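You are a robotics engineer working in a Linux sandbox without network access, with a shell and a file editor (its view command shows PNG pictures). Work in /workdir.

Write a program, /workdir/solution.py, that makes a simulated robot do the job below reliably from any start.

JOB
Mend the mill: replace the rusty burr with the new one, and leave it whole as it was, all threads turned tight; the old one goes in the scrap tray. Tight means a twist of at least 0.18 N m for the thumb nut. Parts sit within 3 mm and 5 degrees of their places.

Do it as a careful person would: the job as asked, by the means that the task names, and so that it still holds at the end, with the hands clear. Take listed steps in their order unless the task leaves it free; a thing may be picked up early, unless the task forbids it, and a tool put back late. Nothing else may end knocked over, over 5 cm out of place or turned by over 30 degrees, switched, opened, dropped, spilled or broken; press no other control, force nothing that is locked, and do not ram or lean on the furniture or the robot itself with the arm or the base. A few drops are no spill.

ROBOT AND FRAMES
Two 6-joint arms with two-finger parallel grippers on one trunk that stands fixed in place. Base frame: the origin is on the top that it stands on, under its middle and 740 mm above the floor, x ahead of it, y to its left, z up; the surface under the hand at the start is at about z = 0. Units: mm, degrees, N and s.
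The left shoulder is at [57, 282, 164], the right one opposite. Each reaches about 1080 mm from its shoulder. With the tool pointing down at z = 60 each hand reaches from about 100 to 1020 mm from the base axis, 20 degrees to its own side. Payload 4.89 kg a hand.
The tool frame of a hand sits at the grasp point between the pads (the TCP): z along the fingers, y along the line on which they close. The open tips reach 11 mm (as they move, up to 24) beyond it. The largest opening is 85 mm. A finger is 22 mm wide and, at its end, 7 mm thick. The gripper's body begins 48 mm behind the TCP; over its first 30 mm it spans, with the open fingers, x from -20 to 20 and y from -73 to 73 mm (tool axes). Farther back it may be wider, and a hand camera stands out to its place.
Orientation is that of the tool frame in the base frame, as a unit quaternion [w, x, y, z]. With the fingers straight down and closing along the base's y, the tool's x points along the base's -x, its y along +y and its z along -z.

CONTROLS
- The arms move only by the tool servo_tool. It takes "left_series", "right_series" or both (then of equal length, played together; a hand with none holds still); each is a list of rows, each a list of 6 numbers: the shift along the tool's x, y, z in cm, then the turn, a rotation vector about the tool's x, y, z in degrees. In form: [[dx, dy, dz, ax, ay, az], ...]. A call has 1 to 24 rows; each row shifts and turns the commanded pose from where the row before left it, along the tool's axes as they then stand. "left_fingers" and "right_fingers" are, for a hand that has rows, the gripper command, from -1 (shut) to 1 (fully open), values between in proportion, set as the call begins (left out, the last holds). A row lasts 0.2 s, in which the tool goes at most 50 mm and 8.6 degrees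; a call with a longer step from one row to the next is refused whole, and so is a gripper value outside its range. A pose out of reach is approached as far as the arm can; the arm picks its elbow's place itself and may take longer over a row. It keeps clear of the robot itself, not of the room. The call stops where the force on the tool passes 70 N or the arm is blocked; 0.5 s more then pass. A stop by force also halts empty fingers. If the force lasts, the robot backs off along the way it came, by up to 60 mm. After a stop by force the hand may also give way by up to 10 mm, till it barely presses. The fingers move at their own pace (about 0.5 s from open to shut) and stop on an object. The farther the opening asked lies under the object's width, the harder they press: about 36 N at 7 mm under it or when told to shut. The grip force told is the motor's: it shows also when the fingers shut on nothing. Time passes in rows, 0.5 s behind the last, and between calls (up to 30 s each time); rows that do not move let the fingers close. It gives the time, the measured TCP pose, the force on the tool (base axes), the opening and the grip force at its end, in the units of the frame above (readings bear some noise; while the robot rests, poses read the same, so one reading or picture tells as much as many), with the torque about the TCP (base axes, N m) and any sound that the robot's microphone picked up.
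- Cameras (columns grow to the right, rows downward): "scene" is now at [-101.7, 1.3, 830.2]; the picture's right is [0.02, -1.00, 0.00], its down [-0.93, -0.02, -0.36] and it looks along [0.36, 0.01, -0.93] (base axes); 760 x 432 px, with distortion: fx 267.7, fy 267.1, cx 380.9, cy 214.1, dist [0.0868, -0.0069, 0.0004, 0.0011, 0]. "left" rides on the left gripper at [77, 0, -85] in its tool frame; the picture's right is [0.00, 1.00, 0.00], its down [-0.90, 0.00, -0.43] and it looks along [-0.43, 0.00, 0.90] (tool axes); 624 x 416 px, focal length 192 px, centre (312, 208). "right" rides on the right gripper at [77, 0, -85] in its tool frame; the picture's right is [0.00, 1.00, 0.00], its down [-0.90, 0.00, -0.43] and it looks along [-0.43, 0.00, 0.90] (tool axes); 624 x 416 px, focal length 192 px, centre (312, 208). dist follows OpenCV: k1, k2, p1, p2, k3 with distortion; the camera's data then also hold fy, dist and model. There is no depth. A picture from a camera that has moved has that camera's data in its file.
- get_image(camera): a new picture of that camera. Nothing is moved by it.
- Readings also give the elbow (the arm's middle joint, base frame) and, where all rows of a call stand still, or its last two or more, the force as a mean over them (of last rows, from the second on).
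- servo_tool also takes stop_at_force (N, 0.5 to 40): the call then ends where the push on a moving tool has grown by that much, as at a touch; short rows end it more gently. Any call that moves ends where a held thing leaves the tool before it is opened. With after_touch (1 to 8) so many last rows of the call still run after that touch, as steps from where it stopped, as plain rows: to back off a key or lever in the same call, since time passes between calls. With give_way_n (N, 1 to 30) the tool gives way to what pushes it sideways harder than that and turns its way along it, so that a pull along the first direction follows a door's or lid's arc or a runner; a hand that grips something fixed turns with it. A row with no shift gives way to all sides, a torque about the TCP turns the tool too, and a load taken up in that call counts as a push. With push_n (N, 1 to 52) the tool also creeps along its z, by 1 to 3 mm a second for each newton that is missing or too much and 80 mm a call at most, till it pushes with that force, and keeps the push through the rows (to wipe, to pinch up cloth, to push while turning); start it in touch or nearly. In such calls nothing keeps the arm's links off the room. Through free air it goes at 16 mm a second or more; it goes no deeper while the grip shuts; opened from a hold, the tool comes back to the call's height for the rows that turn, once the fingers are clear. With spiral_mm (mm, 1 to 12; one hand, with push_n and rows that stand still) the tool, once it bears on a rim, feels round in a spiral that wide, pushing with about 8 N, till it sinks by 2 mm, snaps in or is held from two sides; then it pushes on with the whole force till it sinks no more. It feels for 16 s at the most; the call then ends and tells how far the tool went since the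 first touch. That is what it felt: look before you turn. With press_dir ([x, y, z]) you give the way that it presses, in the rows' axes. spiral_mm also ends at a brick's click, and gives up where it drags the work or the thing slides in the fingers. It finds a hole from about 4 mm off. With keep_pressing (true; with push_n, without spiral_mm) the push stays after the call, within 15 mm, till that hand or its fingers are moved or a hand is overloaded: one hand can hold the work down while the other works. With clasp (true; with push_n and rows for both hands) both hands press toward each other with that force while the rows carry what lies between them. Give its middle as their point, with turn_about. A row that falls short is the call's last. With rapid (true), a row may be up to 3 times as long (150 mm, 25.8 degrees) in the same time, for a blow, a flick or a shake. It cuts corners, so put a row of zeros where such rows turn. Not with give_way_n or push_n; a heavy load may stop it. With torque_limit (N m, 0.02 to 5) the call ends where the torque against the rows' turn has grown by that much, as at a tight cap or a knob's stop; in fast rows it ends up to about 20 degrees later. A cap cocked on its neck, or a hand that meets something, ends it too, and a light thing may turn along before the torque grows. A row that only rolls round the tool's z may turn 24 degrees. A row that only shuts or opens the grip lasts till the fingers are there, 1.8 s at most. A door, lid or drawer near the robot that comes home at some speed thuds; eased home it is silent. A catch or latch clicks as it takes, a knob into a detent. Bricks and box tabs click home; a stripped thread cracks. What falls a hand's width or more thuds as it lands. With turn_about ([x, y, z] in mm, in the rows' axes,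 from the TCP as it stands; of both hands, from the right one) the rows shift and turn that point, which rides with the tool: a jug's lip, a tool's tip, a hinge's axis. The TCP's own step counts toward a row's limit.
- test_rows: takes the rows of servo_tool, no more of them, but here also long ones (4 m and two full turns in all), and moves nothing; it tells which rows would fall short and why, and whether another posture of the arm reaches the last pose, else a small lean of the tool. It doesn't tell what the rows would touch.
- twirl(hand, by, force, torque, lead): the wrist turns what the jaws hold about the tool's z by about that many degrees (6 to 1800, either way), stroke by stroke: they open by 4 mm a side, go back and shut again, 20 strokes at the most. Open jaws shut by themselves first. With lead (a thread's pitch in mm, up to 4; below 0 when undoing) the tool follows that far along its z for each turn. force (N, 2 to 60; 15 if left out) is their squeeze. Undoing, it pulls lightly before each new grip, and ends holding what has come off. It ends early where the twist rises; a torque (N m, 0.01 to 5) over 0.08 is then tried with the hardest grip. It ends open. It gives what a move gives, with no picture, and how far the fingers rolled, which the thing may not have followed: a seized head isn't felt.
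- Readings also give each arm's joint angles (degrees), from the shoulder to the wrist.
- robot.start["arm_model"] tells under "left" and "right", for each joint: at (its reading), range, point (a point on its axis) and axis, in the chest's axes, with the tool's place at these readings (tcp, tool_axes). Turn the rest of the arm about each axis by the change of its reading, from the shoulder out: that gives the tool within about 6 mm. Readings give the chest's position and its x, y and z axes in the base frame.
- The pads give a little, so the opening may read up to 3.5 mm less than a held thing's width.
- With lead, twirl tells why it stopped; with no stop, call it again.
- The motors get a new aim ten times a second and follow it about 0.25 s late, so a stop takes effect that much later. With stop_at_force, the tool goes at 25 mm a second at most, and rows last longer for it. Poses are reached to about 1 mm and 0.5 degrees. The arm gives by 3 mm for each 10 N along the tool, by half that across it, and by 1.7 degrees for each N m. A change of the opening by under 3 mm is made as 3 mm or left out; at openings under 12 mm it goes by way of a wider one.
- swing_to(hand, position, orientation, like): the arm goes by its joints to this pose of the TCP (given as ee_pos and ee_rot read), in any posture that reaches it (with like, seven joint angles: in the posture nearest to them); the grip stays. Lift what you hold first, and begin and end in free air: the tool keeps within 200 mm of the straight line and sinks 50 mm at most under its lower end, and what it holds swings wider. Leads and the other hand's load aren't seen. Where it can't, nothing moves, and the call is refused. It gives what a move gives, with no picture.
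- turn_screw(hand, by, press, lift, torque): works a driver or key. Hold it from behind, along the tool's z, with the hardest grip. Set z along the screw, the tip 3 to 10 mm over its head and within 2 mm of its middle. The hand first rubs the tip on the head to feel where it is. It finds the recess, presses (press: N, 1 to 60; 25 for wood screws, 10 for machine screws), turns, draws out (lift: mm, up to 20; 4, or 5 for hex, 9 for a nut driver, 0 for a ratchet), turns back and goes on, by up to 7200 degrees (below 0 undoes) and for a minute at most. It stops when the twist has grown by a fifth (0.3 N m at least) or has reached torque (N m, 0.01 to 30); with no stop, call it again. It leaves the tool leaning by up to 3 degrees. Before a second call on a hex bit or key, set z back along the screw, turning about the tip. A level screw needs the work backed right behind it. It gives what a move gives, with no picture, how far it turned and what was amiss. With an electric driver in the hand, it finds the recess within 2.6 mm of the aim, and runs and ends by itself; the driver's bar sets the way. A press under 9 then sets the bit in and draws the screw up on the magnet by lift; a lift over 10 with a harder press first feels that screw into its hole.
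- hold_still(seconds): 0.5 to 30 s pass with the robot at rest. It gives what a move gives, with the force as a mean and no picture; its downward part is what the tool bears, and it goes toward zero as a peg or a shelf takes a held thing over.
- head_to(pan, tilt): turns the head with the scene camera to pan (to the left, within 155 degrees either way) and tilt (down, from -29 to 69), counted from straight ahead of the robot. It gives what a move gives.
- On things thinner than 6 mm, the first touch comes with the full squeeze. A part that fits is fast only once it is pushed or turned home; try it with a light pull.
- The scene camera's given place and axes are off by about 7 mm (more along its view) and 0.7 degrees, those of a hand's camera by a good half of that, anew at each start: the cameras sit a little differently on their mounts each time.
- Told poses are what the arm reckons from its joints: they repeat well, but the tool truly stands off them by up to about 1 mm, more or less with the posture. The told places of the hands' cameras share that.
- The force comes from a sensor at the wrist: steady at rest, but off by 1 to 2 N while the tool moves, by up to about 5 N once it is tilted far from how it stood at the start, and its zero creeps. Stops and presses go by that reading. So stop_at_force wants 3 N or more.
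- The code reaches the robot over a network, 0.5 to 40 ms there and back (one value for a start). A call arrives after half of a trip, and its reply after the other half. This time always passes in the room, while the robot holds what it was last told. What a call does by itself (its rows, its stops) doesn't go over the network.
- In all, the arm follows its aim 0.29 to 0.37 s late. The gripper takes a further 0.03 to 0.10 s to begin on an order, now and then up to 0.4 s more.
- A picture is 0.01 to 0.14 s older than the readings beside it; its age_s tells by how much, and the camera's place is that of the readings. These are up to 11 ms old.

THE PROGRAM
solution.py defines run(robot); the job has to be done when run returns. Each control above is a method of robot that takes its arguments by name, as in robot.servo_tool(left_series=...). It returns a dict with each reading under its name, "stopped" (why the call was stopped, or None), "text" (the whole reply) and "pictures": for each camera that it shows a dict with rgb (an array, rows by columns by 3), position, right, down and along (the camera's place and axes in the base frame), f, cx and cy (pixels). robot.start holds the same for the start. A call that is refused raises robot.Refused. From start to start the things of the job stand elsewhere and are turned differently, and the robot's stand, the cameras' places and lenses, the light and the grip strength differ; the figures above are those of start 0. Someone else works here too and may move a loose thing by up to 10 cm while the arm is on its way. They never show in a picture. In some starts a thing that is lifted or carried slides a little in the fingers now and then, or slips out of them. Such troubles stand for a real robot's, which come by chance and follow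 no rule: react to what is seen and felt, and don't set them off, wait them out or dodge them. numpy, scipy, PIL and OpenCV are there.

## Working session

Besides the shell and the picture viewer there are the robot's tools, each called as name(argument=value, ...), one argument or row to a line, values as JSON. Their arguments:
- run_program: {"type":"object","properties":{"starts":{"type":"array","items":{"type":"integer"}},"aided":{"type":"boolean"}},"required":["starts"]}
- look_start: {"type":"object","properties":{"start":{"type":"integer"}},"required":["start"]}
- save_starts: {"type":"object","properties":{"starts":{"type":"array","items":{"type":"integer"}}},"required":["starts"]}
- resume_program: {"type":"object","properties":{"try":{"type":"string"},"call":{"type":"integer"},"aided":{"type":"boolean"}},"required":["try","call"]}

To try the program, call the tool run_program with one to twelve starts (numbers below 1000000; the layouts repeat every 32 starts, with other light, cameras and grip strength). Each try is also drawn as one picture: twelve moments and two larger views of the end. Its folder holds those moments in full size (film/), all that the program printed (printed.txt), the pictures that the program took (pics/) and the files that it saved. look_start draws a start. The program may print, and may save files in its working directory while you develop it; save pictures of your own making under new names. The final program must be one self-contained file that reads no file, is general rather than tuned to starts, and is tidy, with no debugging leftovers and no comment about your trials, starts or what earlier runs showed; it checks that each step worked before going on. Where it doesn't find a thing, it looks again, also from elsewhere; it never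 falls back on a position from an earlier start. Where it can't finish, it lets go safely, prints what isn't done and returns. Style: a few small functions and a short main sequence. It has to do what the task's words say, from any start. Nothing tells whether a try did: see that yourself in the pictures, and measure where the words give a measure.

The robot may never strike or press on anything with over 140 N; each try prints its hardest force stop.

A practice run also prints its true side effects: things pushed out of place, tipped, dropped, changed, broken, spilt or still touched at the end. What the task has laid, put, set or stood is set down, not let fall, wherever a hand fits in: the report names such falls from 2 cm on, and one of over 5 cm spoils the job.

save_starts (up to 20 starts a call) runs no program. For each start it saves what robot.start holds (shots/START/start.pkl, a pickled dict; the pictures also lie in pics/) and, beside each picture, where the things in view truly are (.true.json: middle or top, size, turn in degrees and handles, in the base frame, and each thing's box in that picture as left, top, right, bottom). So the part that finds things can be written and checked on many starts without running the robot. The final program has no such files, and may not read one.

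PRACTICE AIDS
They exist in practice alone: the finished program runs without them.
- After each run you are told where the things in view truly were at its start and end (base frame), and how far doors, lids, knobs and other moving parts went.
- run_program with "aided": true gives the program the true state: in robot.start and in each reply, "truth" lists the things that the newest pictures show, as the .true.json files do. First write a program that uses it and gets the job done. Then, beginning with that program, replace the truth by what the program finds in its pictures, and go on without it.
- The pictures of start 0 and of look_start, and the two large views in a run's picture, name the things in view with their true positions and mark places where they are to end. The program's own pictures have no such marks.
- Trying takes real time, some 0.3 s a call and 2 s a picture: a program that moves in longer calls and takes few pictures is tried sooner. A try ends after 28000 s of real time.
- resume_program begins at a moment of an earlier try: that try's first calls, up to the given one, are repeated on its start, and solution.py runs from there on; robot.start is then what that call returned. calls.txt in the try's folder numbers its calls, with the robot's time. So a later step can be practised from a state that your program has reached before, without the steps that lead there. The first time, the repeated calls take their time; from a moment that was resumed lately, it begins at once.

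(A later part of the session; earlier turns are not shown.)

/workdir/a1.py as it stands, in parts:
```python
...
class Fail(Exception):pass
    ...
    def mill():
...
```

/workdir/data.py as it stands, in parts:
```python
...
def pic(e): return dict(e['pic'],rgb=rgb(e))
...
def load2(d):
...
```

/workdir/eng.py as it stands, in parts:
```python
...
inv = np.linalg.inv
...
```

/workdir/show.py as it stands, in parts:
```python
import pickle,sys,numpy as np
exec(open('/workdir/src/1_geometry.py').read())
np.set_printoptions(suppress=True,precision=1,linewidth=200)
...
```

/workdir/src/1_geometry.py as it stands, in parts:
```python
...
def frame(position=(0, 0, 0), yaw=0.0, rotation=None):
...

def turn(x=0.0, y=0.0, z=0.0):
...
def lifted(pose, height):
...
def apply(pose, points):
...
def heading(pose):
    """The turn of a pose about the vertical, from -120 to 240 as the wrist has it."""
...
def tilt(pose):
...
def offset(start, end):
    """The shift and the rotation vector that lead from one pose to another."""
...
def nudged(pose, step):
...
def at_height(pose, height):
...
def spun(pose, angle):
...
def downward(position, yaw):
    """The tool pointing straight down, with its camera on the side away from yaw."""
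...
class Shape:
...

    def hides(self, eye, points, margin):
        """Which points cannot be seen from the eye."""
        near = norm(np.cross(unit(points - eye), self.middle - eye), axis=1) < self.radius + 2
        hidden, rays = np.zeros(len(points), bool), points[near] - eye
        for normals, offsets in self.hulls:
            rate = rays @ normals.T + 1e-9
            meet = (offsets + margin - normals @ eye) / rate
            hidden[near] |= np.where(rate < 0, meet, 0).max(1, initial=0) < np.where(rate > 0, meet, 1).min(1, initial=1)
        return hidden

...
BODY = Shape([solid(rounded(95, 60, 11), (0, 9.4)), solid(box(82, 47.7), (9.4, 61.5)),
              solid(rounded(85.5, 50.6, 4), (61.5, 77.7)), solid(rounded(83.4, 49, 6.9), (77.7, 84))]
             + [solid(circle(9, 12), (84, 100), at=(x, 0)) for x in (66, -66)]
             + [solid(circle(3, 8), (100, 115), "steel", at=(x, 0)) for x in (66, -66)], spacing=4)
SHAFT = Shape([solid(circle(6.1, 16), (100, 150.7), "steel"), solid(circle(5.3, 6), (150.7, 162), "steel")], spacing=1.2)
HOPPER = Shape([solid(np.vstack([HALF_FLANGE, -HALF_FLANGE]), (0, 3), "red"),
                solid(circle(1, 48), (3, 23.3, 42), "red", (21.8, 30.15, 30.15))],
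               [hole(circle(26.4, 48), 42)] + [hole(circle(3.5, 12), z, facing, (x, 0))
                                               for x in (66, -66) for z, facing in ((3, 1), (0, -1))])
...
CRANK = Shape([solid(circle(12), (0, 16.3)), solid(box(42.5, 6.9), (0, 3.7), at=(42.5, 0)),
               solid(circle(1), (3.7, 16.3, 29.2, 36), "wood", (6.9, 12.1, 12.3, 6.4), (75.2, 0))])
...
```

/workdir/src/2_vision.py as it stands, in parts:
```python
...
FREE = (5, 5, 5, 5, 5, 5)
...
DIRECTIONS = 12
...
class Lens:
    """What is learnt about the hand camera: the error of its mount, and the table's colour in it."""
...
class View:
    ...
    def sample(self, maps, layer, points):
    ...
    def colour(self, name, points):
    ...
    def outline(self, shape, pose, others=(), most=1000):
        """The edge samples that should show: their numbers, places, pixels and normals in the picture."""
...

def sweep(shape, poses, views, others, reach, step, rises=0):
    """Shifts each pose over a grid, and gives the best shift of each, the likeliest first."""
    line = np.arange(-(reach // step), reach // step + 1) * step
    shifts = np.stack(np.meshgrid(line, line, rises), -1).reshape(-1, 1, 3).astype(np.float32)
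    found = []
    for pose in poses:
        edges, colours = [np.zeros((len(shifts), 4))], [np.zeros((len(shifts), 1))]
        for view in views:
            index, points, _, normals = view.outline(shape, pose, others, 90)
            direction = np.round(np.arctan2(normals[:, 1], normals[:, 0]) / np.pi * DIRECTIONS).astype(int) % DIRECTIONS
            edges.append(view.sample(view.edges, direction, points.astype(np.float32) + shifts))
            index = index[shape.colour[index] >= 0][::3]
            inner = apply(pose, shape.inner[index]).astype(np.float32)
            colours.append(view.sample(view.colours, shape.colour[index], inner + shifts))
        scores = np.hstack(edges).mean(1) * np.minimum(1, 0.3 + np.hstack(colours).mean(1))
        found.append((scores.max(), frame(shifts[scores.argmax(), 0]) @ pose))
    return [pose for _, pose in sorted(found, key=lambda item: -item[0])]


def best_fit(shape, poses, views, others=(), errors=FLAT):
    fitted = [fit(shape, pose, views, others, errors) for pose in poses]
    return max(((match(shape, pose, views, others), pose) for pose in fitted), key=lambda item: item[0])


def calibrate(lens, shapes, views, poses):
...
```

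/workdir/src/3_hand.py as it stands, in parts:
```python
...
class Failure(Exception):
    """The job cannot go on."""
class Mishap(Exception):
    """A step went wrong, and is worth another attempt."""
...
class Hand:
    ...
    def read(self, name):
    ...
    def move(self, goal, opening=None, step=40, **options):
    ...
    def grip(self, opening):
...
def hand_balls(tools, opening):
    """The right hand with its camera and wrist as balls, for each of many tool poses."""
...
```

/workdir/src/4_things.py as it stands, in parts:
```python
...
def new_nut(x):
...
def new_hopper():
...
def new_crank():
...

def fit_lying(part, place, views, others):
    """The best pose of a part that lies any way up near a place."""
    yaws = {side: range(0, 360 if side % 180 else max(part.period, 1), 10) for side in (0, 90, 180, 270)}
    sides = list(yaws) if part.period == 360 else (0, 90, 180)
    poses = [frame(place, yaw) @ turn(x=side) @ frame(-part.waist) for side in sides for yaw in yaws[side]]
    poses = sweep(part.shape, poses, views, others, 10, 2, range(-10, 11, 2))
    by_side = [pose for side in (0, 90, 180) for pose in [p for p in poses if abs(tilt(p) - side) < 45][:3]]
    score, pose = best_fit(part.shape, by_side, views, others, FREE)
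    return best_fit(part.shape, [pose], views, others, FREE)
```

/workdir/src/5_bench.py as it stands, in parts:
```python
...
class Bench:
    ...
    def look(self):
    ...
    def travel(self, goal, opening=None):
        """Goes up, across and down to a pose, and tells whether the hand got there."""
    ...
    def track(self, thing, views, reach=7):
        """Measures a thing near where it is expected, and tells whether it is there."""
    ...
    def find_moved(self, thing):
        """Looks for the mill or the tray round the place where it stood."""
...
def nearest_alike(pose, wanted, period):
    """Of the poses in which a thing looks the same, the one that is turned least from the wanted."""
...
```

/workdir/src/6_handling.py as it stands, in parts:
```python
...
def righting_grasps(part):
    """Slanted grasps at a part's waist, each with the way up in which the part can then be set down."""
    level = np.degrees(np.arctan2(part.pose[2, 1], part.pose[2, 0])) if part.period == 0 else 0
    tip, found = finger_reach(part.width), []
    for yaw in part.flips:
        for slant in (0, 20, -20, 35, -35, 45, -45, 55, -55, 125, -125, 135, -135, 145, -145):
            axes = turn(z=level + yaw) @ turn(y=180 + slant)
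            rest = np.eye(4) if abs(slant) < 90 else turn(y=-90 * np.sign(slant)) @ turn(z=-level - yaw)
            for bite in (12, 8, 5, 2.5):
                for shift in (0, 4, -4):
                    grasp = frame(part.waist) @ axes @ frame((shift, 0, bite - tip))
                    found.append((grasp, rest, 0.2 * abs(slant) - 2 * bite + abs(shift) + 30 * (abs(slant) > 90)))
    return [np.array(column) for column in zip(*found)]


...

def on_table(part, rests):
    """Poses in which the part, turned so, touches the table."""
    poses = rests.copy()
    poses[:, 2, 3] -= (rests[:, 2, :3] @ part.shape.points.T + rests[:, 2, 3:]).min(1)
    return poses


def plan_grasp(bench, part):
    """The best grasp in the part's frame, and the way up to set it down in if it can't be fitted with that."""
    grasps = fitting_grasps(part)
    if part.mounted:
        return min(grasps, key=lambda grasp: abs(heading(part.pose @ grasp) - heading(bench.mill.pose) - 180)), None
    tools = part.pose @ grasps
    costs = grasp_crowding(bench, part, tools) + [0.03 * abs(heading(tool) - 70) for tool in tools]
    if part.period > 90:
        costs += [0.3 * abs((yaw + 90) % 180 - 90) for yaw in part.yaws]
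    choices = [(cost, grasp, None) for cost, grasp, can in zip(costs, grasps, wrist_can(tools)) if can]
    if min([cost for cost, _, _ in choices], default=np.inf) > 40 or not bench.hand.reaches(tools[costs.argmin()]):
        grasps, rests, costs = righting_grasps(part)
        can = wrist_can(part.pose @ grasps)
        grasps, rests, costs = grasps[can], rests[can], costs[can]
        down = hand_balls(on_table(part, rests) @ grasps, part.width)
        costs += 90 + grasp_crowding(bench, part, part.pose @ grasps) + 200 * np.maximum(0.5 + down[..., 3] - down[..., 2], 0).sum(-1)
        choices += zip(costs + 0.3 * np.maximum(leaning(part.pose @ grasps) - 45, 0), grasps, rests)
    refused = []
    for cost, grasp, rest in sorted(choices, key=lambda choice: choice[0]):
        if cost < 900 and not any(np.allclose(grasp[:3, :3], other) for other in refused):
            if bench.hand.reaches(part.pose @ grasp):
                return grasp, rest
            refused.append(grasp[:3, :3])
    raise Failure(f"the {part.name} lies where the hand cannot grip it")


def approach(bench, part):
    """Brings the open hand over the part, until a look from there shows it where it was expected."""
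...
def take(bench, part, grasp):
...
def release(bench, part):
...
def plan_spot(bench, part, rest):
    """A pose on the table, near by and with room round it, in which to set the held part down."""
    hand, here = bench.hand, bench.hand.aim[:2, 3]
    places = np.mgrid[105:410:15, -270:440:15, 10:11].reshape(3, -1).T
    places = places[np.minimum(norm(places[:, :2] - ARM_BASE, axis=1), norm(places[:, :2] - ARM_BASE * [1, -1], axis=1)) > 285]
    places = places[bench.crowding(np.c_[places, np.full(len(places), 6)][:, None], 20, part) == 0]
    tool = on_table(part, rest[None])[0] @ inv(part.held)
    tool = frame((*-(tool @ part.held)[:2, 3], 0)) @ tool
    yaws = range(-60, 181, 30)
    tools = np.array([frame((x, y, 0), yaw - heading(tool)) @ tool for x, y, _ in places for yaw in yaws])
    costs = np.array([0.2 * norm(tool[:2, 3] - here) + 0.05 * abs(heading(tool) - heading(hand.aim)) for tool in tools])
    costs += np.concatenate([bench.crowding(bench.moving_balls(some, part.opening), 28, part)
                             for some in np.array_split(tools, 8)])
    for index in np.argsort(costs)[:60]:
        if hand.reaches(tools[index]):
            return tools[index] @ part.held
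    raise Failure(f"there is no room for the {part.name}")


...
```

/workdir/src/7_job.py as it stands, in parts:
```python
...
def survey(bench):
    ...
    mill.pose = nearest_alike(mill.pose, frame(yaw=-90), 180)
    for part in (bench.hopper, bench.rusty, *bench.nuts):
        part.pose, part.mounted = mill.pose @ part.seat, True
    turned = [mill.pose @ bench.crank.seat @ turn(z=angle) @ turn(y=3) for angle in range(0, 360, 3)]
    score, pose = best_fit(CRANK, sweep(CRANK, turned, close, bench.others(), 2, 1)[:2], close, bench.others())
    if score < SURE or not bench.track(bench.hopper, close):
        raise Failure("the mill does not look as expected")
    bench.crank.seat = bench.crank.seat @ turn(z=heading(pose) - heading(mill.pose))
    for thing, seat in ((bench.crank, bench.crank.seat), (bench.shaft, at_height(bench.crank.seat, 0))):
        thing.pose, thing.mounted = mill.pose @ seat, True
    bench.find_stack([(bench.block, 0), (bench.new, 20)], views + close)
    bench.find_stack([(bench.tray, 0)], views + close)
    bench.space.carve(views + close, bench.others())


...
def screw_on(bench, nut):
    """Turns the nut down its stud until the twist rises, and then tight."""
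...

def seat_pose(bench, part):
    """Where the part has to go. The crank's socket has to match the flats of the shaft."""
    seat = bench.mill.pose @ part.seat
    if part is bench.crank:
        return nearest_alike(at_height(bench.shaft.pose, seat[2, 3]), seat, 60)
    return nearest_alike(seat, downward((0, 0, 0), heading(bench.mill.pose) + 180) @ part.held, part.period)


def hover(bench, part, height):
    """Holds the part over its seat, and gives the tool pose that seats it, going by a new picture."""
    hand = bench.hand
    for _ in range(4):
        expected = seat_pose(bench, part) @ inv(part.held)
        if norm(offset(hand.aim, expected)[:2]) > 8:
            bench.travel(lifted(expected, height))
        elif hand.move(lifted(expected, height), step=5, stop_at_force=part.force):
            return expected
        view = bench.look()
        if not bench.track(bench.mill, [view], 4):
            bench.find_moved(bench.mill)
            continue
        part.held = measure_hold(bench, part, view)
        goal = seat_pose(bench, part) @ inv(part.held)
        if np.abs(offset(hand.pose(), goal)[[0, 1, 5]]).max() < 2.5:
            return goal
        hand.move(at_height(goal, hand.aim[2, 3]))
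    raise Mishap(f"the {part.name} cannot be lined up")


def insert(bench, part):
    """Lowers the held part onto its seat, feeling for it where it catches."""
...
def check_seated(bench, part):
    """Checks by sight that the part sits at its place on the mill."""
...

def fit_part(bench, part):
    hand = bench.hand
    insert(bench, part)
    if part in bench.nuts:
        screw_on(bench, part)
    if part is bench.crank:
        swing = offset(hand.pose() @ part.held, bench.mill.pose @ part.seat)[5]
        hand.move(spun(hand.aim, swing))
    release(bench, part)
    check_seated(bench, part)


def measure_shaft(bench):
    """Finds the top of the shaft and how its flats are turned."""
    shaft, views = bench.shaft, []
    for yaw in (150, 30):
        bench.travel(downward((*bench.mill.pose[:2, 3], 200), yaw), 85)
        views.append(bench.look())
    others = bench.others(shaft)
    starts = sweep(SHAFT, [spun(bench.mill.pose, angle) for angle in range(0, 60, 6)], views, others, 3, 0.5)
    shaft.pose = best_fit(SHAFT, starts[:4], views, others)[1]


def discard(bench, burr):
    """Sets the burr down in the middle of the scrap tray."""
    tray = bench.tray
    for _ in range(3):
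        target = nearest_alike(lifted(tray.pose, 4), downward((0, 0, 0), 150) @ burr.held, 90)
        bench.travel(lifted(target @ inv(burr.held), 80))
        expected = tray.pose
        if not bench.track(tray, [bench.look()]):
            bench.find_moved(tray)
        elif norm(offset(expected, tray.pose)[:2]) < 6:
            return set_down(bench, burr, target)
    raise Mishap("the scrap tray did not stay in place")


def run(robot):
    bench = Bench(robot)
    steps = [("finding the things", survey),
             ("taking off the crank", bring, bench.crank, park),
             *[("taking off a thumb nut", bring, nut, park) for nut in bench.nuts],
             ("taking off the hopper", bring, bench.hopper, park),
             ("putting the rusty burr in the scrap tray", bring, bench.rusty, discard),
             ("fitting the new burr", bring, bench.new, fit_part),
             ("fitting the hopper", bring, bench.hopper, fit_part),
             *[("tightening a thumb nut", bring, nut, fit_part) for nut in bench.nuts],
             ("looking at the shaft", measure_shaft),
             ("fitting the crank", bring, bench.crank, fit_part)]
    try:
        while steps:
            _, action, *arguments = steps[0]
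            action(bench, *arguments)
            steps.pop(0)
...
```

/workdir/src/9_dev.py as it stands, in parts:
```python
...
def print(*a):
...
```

View /tmp/a.png

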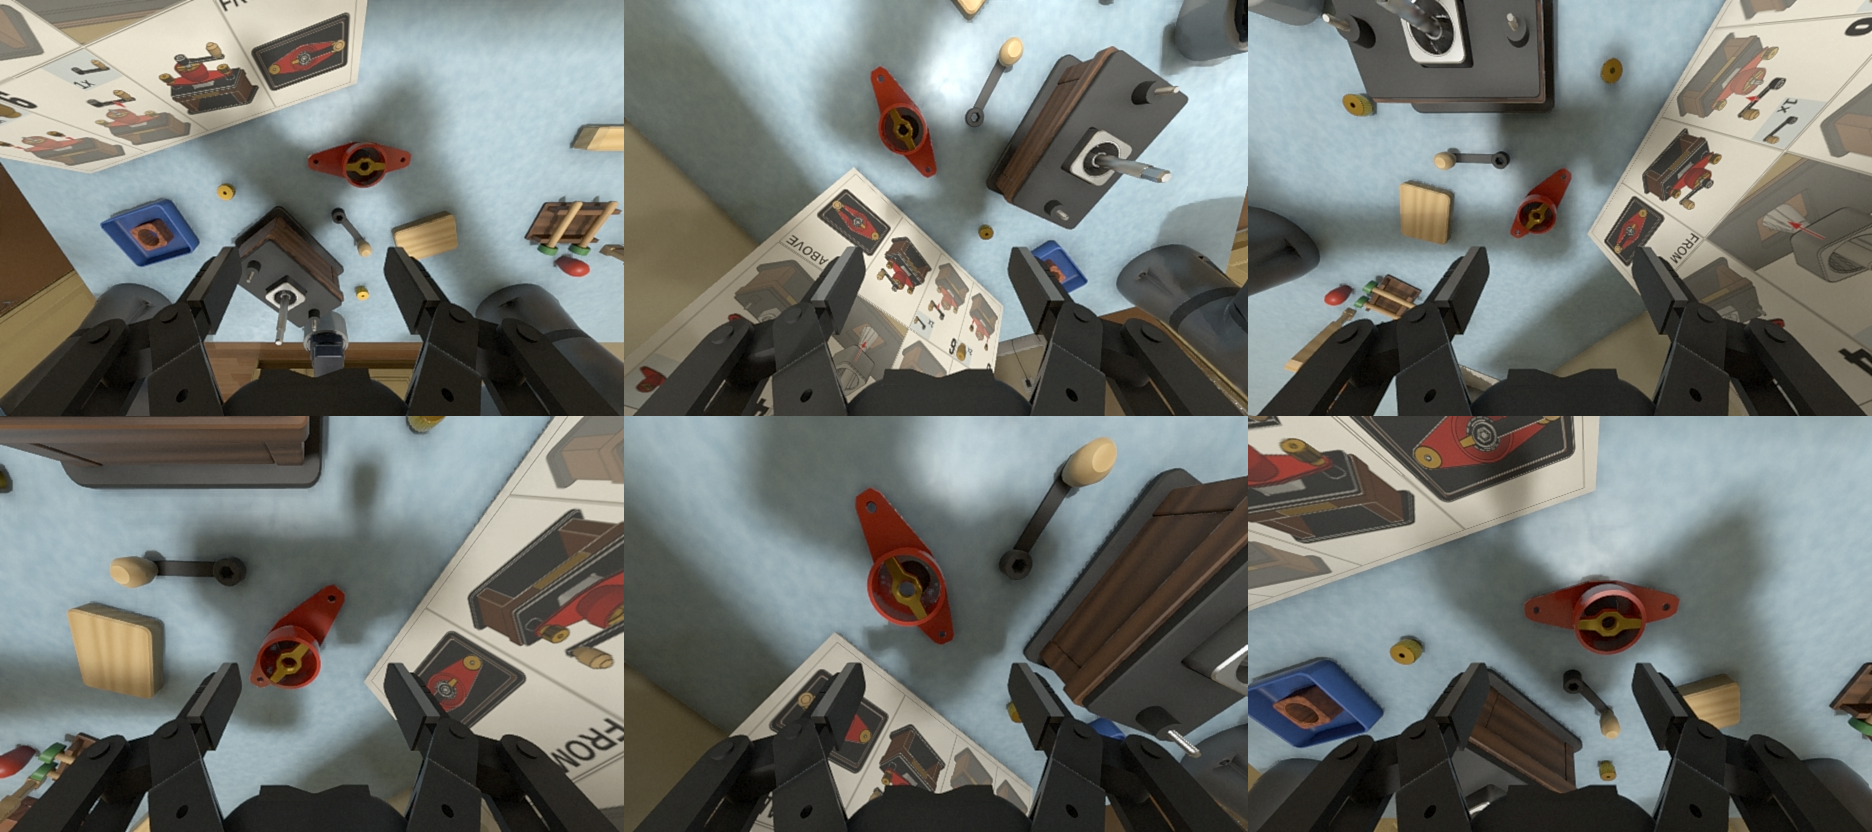

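```bash
cd /workdir; python3 - <<'E'
s=open('src/2_vision.py').read()
old=s[s.index('def sweep('):s.index('def best_fit')]
new='''def sweep(shape, poses, views, others, reach, step, rises=0):
    """Shifts each pose over a grid, and gives the best shift of each, the likeliest first. Coarse grids go by colour alone."""
    line = np.arange(-(reach // step), reach // step + 1) * step
    shifts = np.stack(np.meshgrid(line, line, rises), -1).reshape(-1, 1, 3).astype(np.float32)
    found = []
    for pose in poses:
        edges, colours = [np.zeros((len(shifts), 4))], [np.zeros((len(shifts), 1))]
        for view in views:
            index, points, _, normals = view.outline(shape, pose, others, 90)
            if step <= 3:
                direction = np.round(np.arctan2(normals[:, 1], normals[:, 0]) / np.pi * DIRECTIONS).astype(int) % DIRECTIONS
                edges.append(view.sample(view.edges, direction, points.astype(np.float32) + shifts))
            index = index[shape.colour[index] >= 0][::3 if step <= 3 else 1]
            inner = apply(pose, shape.inner[index]).astype(np.float32)
            colours.append(view.sample(view.colours, shape.colour[index], inner + shifts))
        scores = np.hstack(colours).mean(1)
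        if step <= 3:
            scores = np.hstack(edges).mean(1) * np.minimum(1, 0.3 + scores)
        scores *= shape.lowest(pose) + shifts[:, 0, 2] > -step - 1
        found.append((scores.max(), frame(shifts[scores.argmax(), 0]) @ pose))
    return [pose for _, pose in sorted(found, key=lambda item: -item[0])]


'''
s=s.replace(old,new);open('src/2_vision.py','w').write(s)
s=open('src/1_geometry.py').read()
s=s.replace('''    def hides(self''','''    def lowest(self, pose):
        return (self.points @ pose[2, :3]).min() + pose[2, 3]

    def hides(self''');open('src/1_geometry.py','w').write(s)
s=open('src/4_things.py').read()
old=s[s.index('def fit_lying'):]
new='''def on_table(part, pose):
    return lifted(pose, -part.shape.lowest(pose))


def fit_lying(part, place, views, others):
    """The best pose of a part that lies any way up near a place."""
    shape, starts = part.shape, []
    for side in (0, 90, 180, 270) if part.period == 360 else (0, 90, 180):
        yaws = range(0, 360 if side % 180 else max(part.period, 1), 10)
        poses = [frame(place, yaw) @ turn(x=side) @ frame(-part.waist) for yaw in yaws]
        poses = sweep(shape, poses, views, others, 1.1 * part.size, part.size / 12 + 2, range(-28, 37, 4))
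        poses += [on_table(part, pose) for pose in poses if shape.lowest(pose) < 12]
        starts += sweep(shape, poses, views, others, 6, 1.5, (-6, -4, -2, 0, 2, 4))[:3]
    for _ in range(2):
        score, pose = best_fit(shape, starts, views, others, FREE)
        starts = [pose] + [nudged(pose, step) for step in np.vstack([np.eye(6), -np.eye(6)]) * [2, 2, 3, 6, 6, 4]]
    if abs(shape.lowest(pose)) < 3:
        square = abs(tilt(pose) - 90) > 85
        rest = frame(pose[:3, 3], heading(pose)) @ turn(y=180 * (tilt(pose) > 90)) if square else pose
        return best_fit(shape, [on_table(part, rest)], views, others)
    return score, pose
'''
s=s.replace(old,new);open('src/4_things.py','w').write(s)
s=open('src/6_handling.py').read()
old=s[s.index('def on_table'):s.index('def plan_grasp')]
s=s.replace(old,'')
s=s.replace("        down = hand_balls(on_table(part, rests) @ grasps, part.width)\n","        down = hand_balls(rests @ grasps, part.width)\n")
s=s.replace("            rest = np.eye(4) if abs(slant) < 90 else turn(y=-90 * np.sign(slant)) @ turn(z=-level - yaw)\n","            rest = on_table(part, turn(y=-90 * np.sign(slant) * (abs(slant) > 90)) @ turn(z=-level - yaw))\n")
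s=s.replace("tool = on_table(part, rest[None])[0] @ inv(part.held)","tool = rest @ inv(part.held)")
open('src/6_handling.py','w').write(s)

s=open('src/7_job.py').read()
s=s.replace('''    for thing, seat in ((bench.crank, bench.crank.seat), (bench.shaft, at_height(bench.crank.seat, 0))):
        thing.pose, thing.mounted = mill.pose @ seat, True
''','''    bench.crank.pose, bench.shaft.pose = pose, at_height(mill.pose @ bench.crank.seat, 0)
    bench.crank.mounted = bench.shaft.mounted = True
''')
old=s[s.index('def seat_pose'):s.index('def hover')]
s=s.replace(old,'''def seat_pose(bench, part):
    """Where the part has to go, turned the way that suits the hand best."""
    seat = bench.mill.pose @ part.seat
    if part is bench.crank:
        seat[:2, 3] = bench.shaft.pose[:2, 3]
    return nearest_alike(seat, downward((0, 0, 0), heading(bench.mill.pose) + 180) @ part.held, part.period)


''')
old=s[s.index('def fit_part'):s.index('def discard')]
s=s.replace(old,'''def fit_part(bench, part):
    insert(bench, part)
    if part in bench.nuts:
        screw_on(bench, part)
    release(bench, part)
    check_seated(bench, part)


def look_from_both_sides(bench, height):
    views = []
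    for side in (-70, 70):
        yaw = np.clip(heading(bench.mill.pose) + 180 + side, -60, 190)
        bench.travel(downward((*bench.mill.pose[:2, 3], height), yaw), 64)
        views.append(bench.look())
    if not bench.track(bench.mill, views):
        bench.find_moved(bench.mill)
        return look_from_both_sides(bench, height)
    return views


def align_shaft(bench):
    """Turns the shaft by its flats so that the crank will point the way it did."""
    hand, shaft = bench.hand, bench.shaft
    for _ in range(4):
        views, others = look_from_both_sides(bench, 195), bench.others(shaft)
        wanted = at_height(bench.mill.pose @ bench.crank.seat, 0)
        starts = sweep(SHAFT, [spun(wanted, angle) for angle in range(-30, 30, 6)], views, others, 3, 0.5)
        shaft.pose = nearest_alike(best_fit(SHAFT, starts[:4], views, others)[1], wanted, 60)
        error = offset(shaft.pose, wanted)[5]
        if abs(error) < 2:
            return
        flats = nearest_alike(shaft.pose, frame(yaw=-100), 60) @ downward((0, 0, 177), 180)
        bench.travel(lifted(flats, 18), 24)
        if not hand.move(flats, step=5, stop_at_force=8):
            hand.grip(0)
            hand.move(spun(flats, error))
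            hand.grip(24)
        hand.move(lifted(hand.aim, 18))


def fit_crank(bench, crank):
    """Seats the crank. It has play on the shaft: let go level it drops askew, so it is leant onto the shaft first."""
    hand = bench.hand
    insert(bench, crank)
    for _ in range(6):
        goal = bench.mill.pose @ crank.seat @ frame((1.2, 0, 0)) @ turn(y=2.2) @ inv(crank.held)
        hand.move(lifted(goal, 2), step=5)
        hand.move(lifted(goal, -1.3), step=1)
        release(bench, crank)
        views, seat = look_from_both_sides(bench, 210), bench.mill.pose @ crank.seat
        starts = [seat @ turn(z=yaw) @ turn(y=droop) for yaw in (-3, 0, 3) for droop in (2, 4.5)]
        score, crank.pose = best_fit(CRANK, starts, views, bench.others(crank), (2, 2, 0.1, 5, 5, 5))
        error = offset(seat, crank.pose)
        if score < 0.4 or norm(error[:2]) > 3 or tilt(crank.pose) > 7:
            raise Mishap("the crank does not sit right")
        crank.mounted = True
        if norm(error[3:]) < 4:
            return
        take(bench, crank, approach(bench, crank)[0])
        hand.move(lifted(hand.aim, -1.5), step=1)
        hand.move(spun(hand.aim, -error[5]))
    raise Failure("the crank hangs askew")


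''')
s=s.replace('''             ("looking at the shaft", measure_shaft),
             ("fitting the crank", bring, bench.crank, fit_part)]''','''             ("turning the shaft back", align_shaft),
             ("fitting the crank", bring, bench.crank, fit_crank)]''')
open('src/7_job.py','w').write(s)
E
cat > /tmp/t7.py <<'E'
exec(open('/workdir/vt.py').read())
L,P=load2('runs/020_start3');lens=Lens(pic(P[0]));lens.correction=P[-1]['corr']
V=[view(e,lens) for e in P if 205<=e['n']<=210];t0=time.time()
for pl in((384,0,4),(390,-70,20),(380,-40,50)):
    s,p=fit_lying(new_hopper(),np.array(pl),V,[]);print(s,p[:3,3],heading(p),tilt(p),time.time()-t0)
s,p=fit_lying(new_crank(),np.array((243,-62,30)),V,[]);print(s,p[:3,3],heading(p),tilt(p),time.time()-t0)
s,p=fit_lying(new_nut(0),np.array((340,160,20)),V,[]);print(s,p[:3,3],heading(p),tilt(p),time.time()-t0)
L,P=load2('runs/020_start0');lens=Lens(pic(P[0]));lens.correction=P[-1]['corr']
V=[view(e,lens) for e in P[2:6]];M=P[6]['things'][0][1];oth=[(BODY,M),(HOPPER,lifted(M,100))]
for vv in ([V[0],V[2]],V):
  seat=lifted(M,147.4);s,p=best_fit(CRANK,[seat @ turn(z=yaw) @ turn(y=droop) for yaw in (-3, 0, 3) for droop in (2, 4.5)],vv,oth,(2,2,.1,5,5,5));print(s,offset(np.eye(4),inv(seat)@p))
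V=[view(e,lens) for e in P if 415<=e['n']<=438]
for vv in ([V[0],V[2]],V[:3],V[3:6]):
  seat=lifted(M,147.4)@turn(z=10);s,p=best_fit(CRANK,[seat @ turn(z=yaw) @ turn(y=droop) for yaw in (-3, 0, 3) for droop in (2, 4.5)],vv,oth,(2,2,.1,5,5,5));print(s,offset(np.eye(4),inv(seat)@p))
E
python3 /tmp/t7.py
```

```text
0.660154241913569 [390.78507826 -41.59095193  -0.00588524] 91.35820629417984 0.0001255279557851505 8.885597705841064
0.6603183763874163 [390.79288564 -41.59001673  -0.00591139] 91.3725177797015 0.00012283960402672777 17.5849552154541
0.660118626976073 [390.78500096 -41.59091849  -0.00588338] 91.3582004316861 0.0001256614437199982 26.966259717941284
0.7079639034212143 [299.10271077 -15.11961997   0.00300596] 218.73830993920166 0.0001570641875324683 39.031830072402954
0.6777130474091912 [344.84075663 165.56463935   0.00019327] -3.616667496786377 1.0629396175241108e-05 41.29536414146423
0.7016940644082463 [ 0.66088323 -0.25206254  0.0001005  -0.04613721  2.75769516  0.0383973 ]
0.7132201946180503 [ 0.42445113 -0.1320027   0.00485836  0.2815024   2.95464386  0.12147644]
0.7063700287212058 [ 0.71228501 -0.33452214  0.02738241 -0.4220644   3.7014742   0.22290067]
0.7058923854617359 [ 0.8153964  -0.63262798  0.03951923  0.13919561  3.99177336  0.36214396]
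0.6584716531486571 [ 0.10851868  0.85626092  0.00101761  0.36582844  4.09967985 -1.04483417]
```

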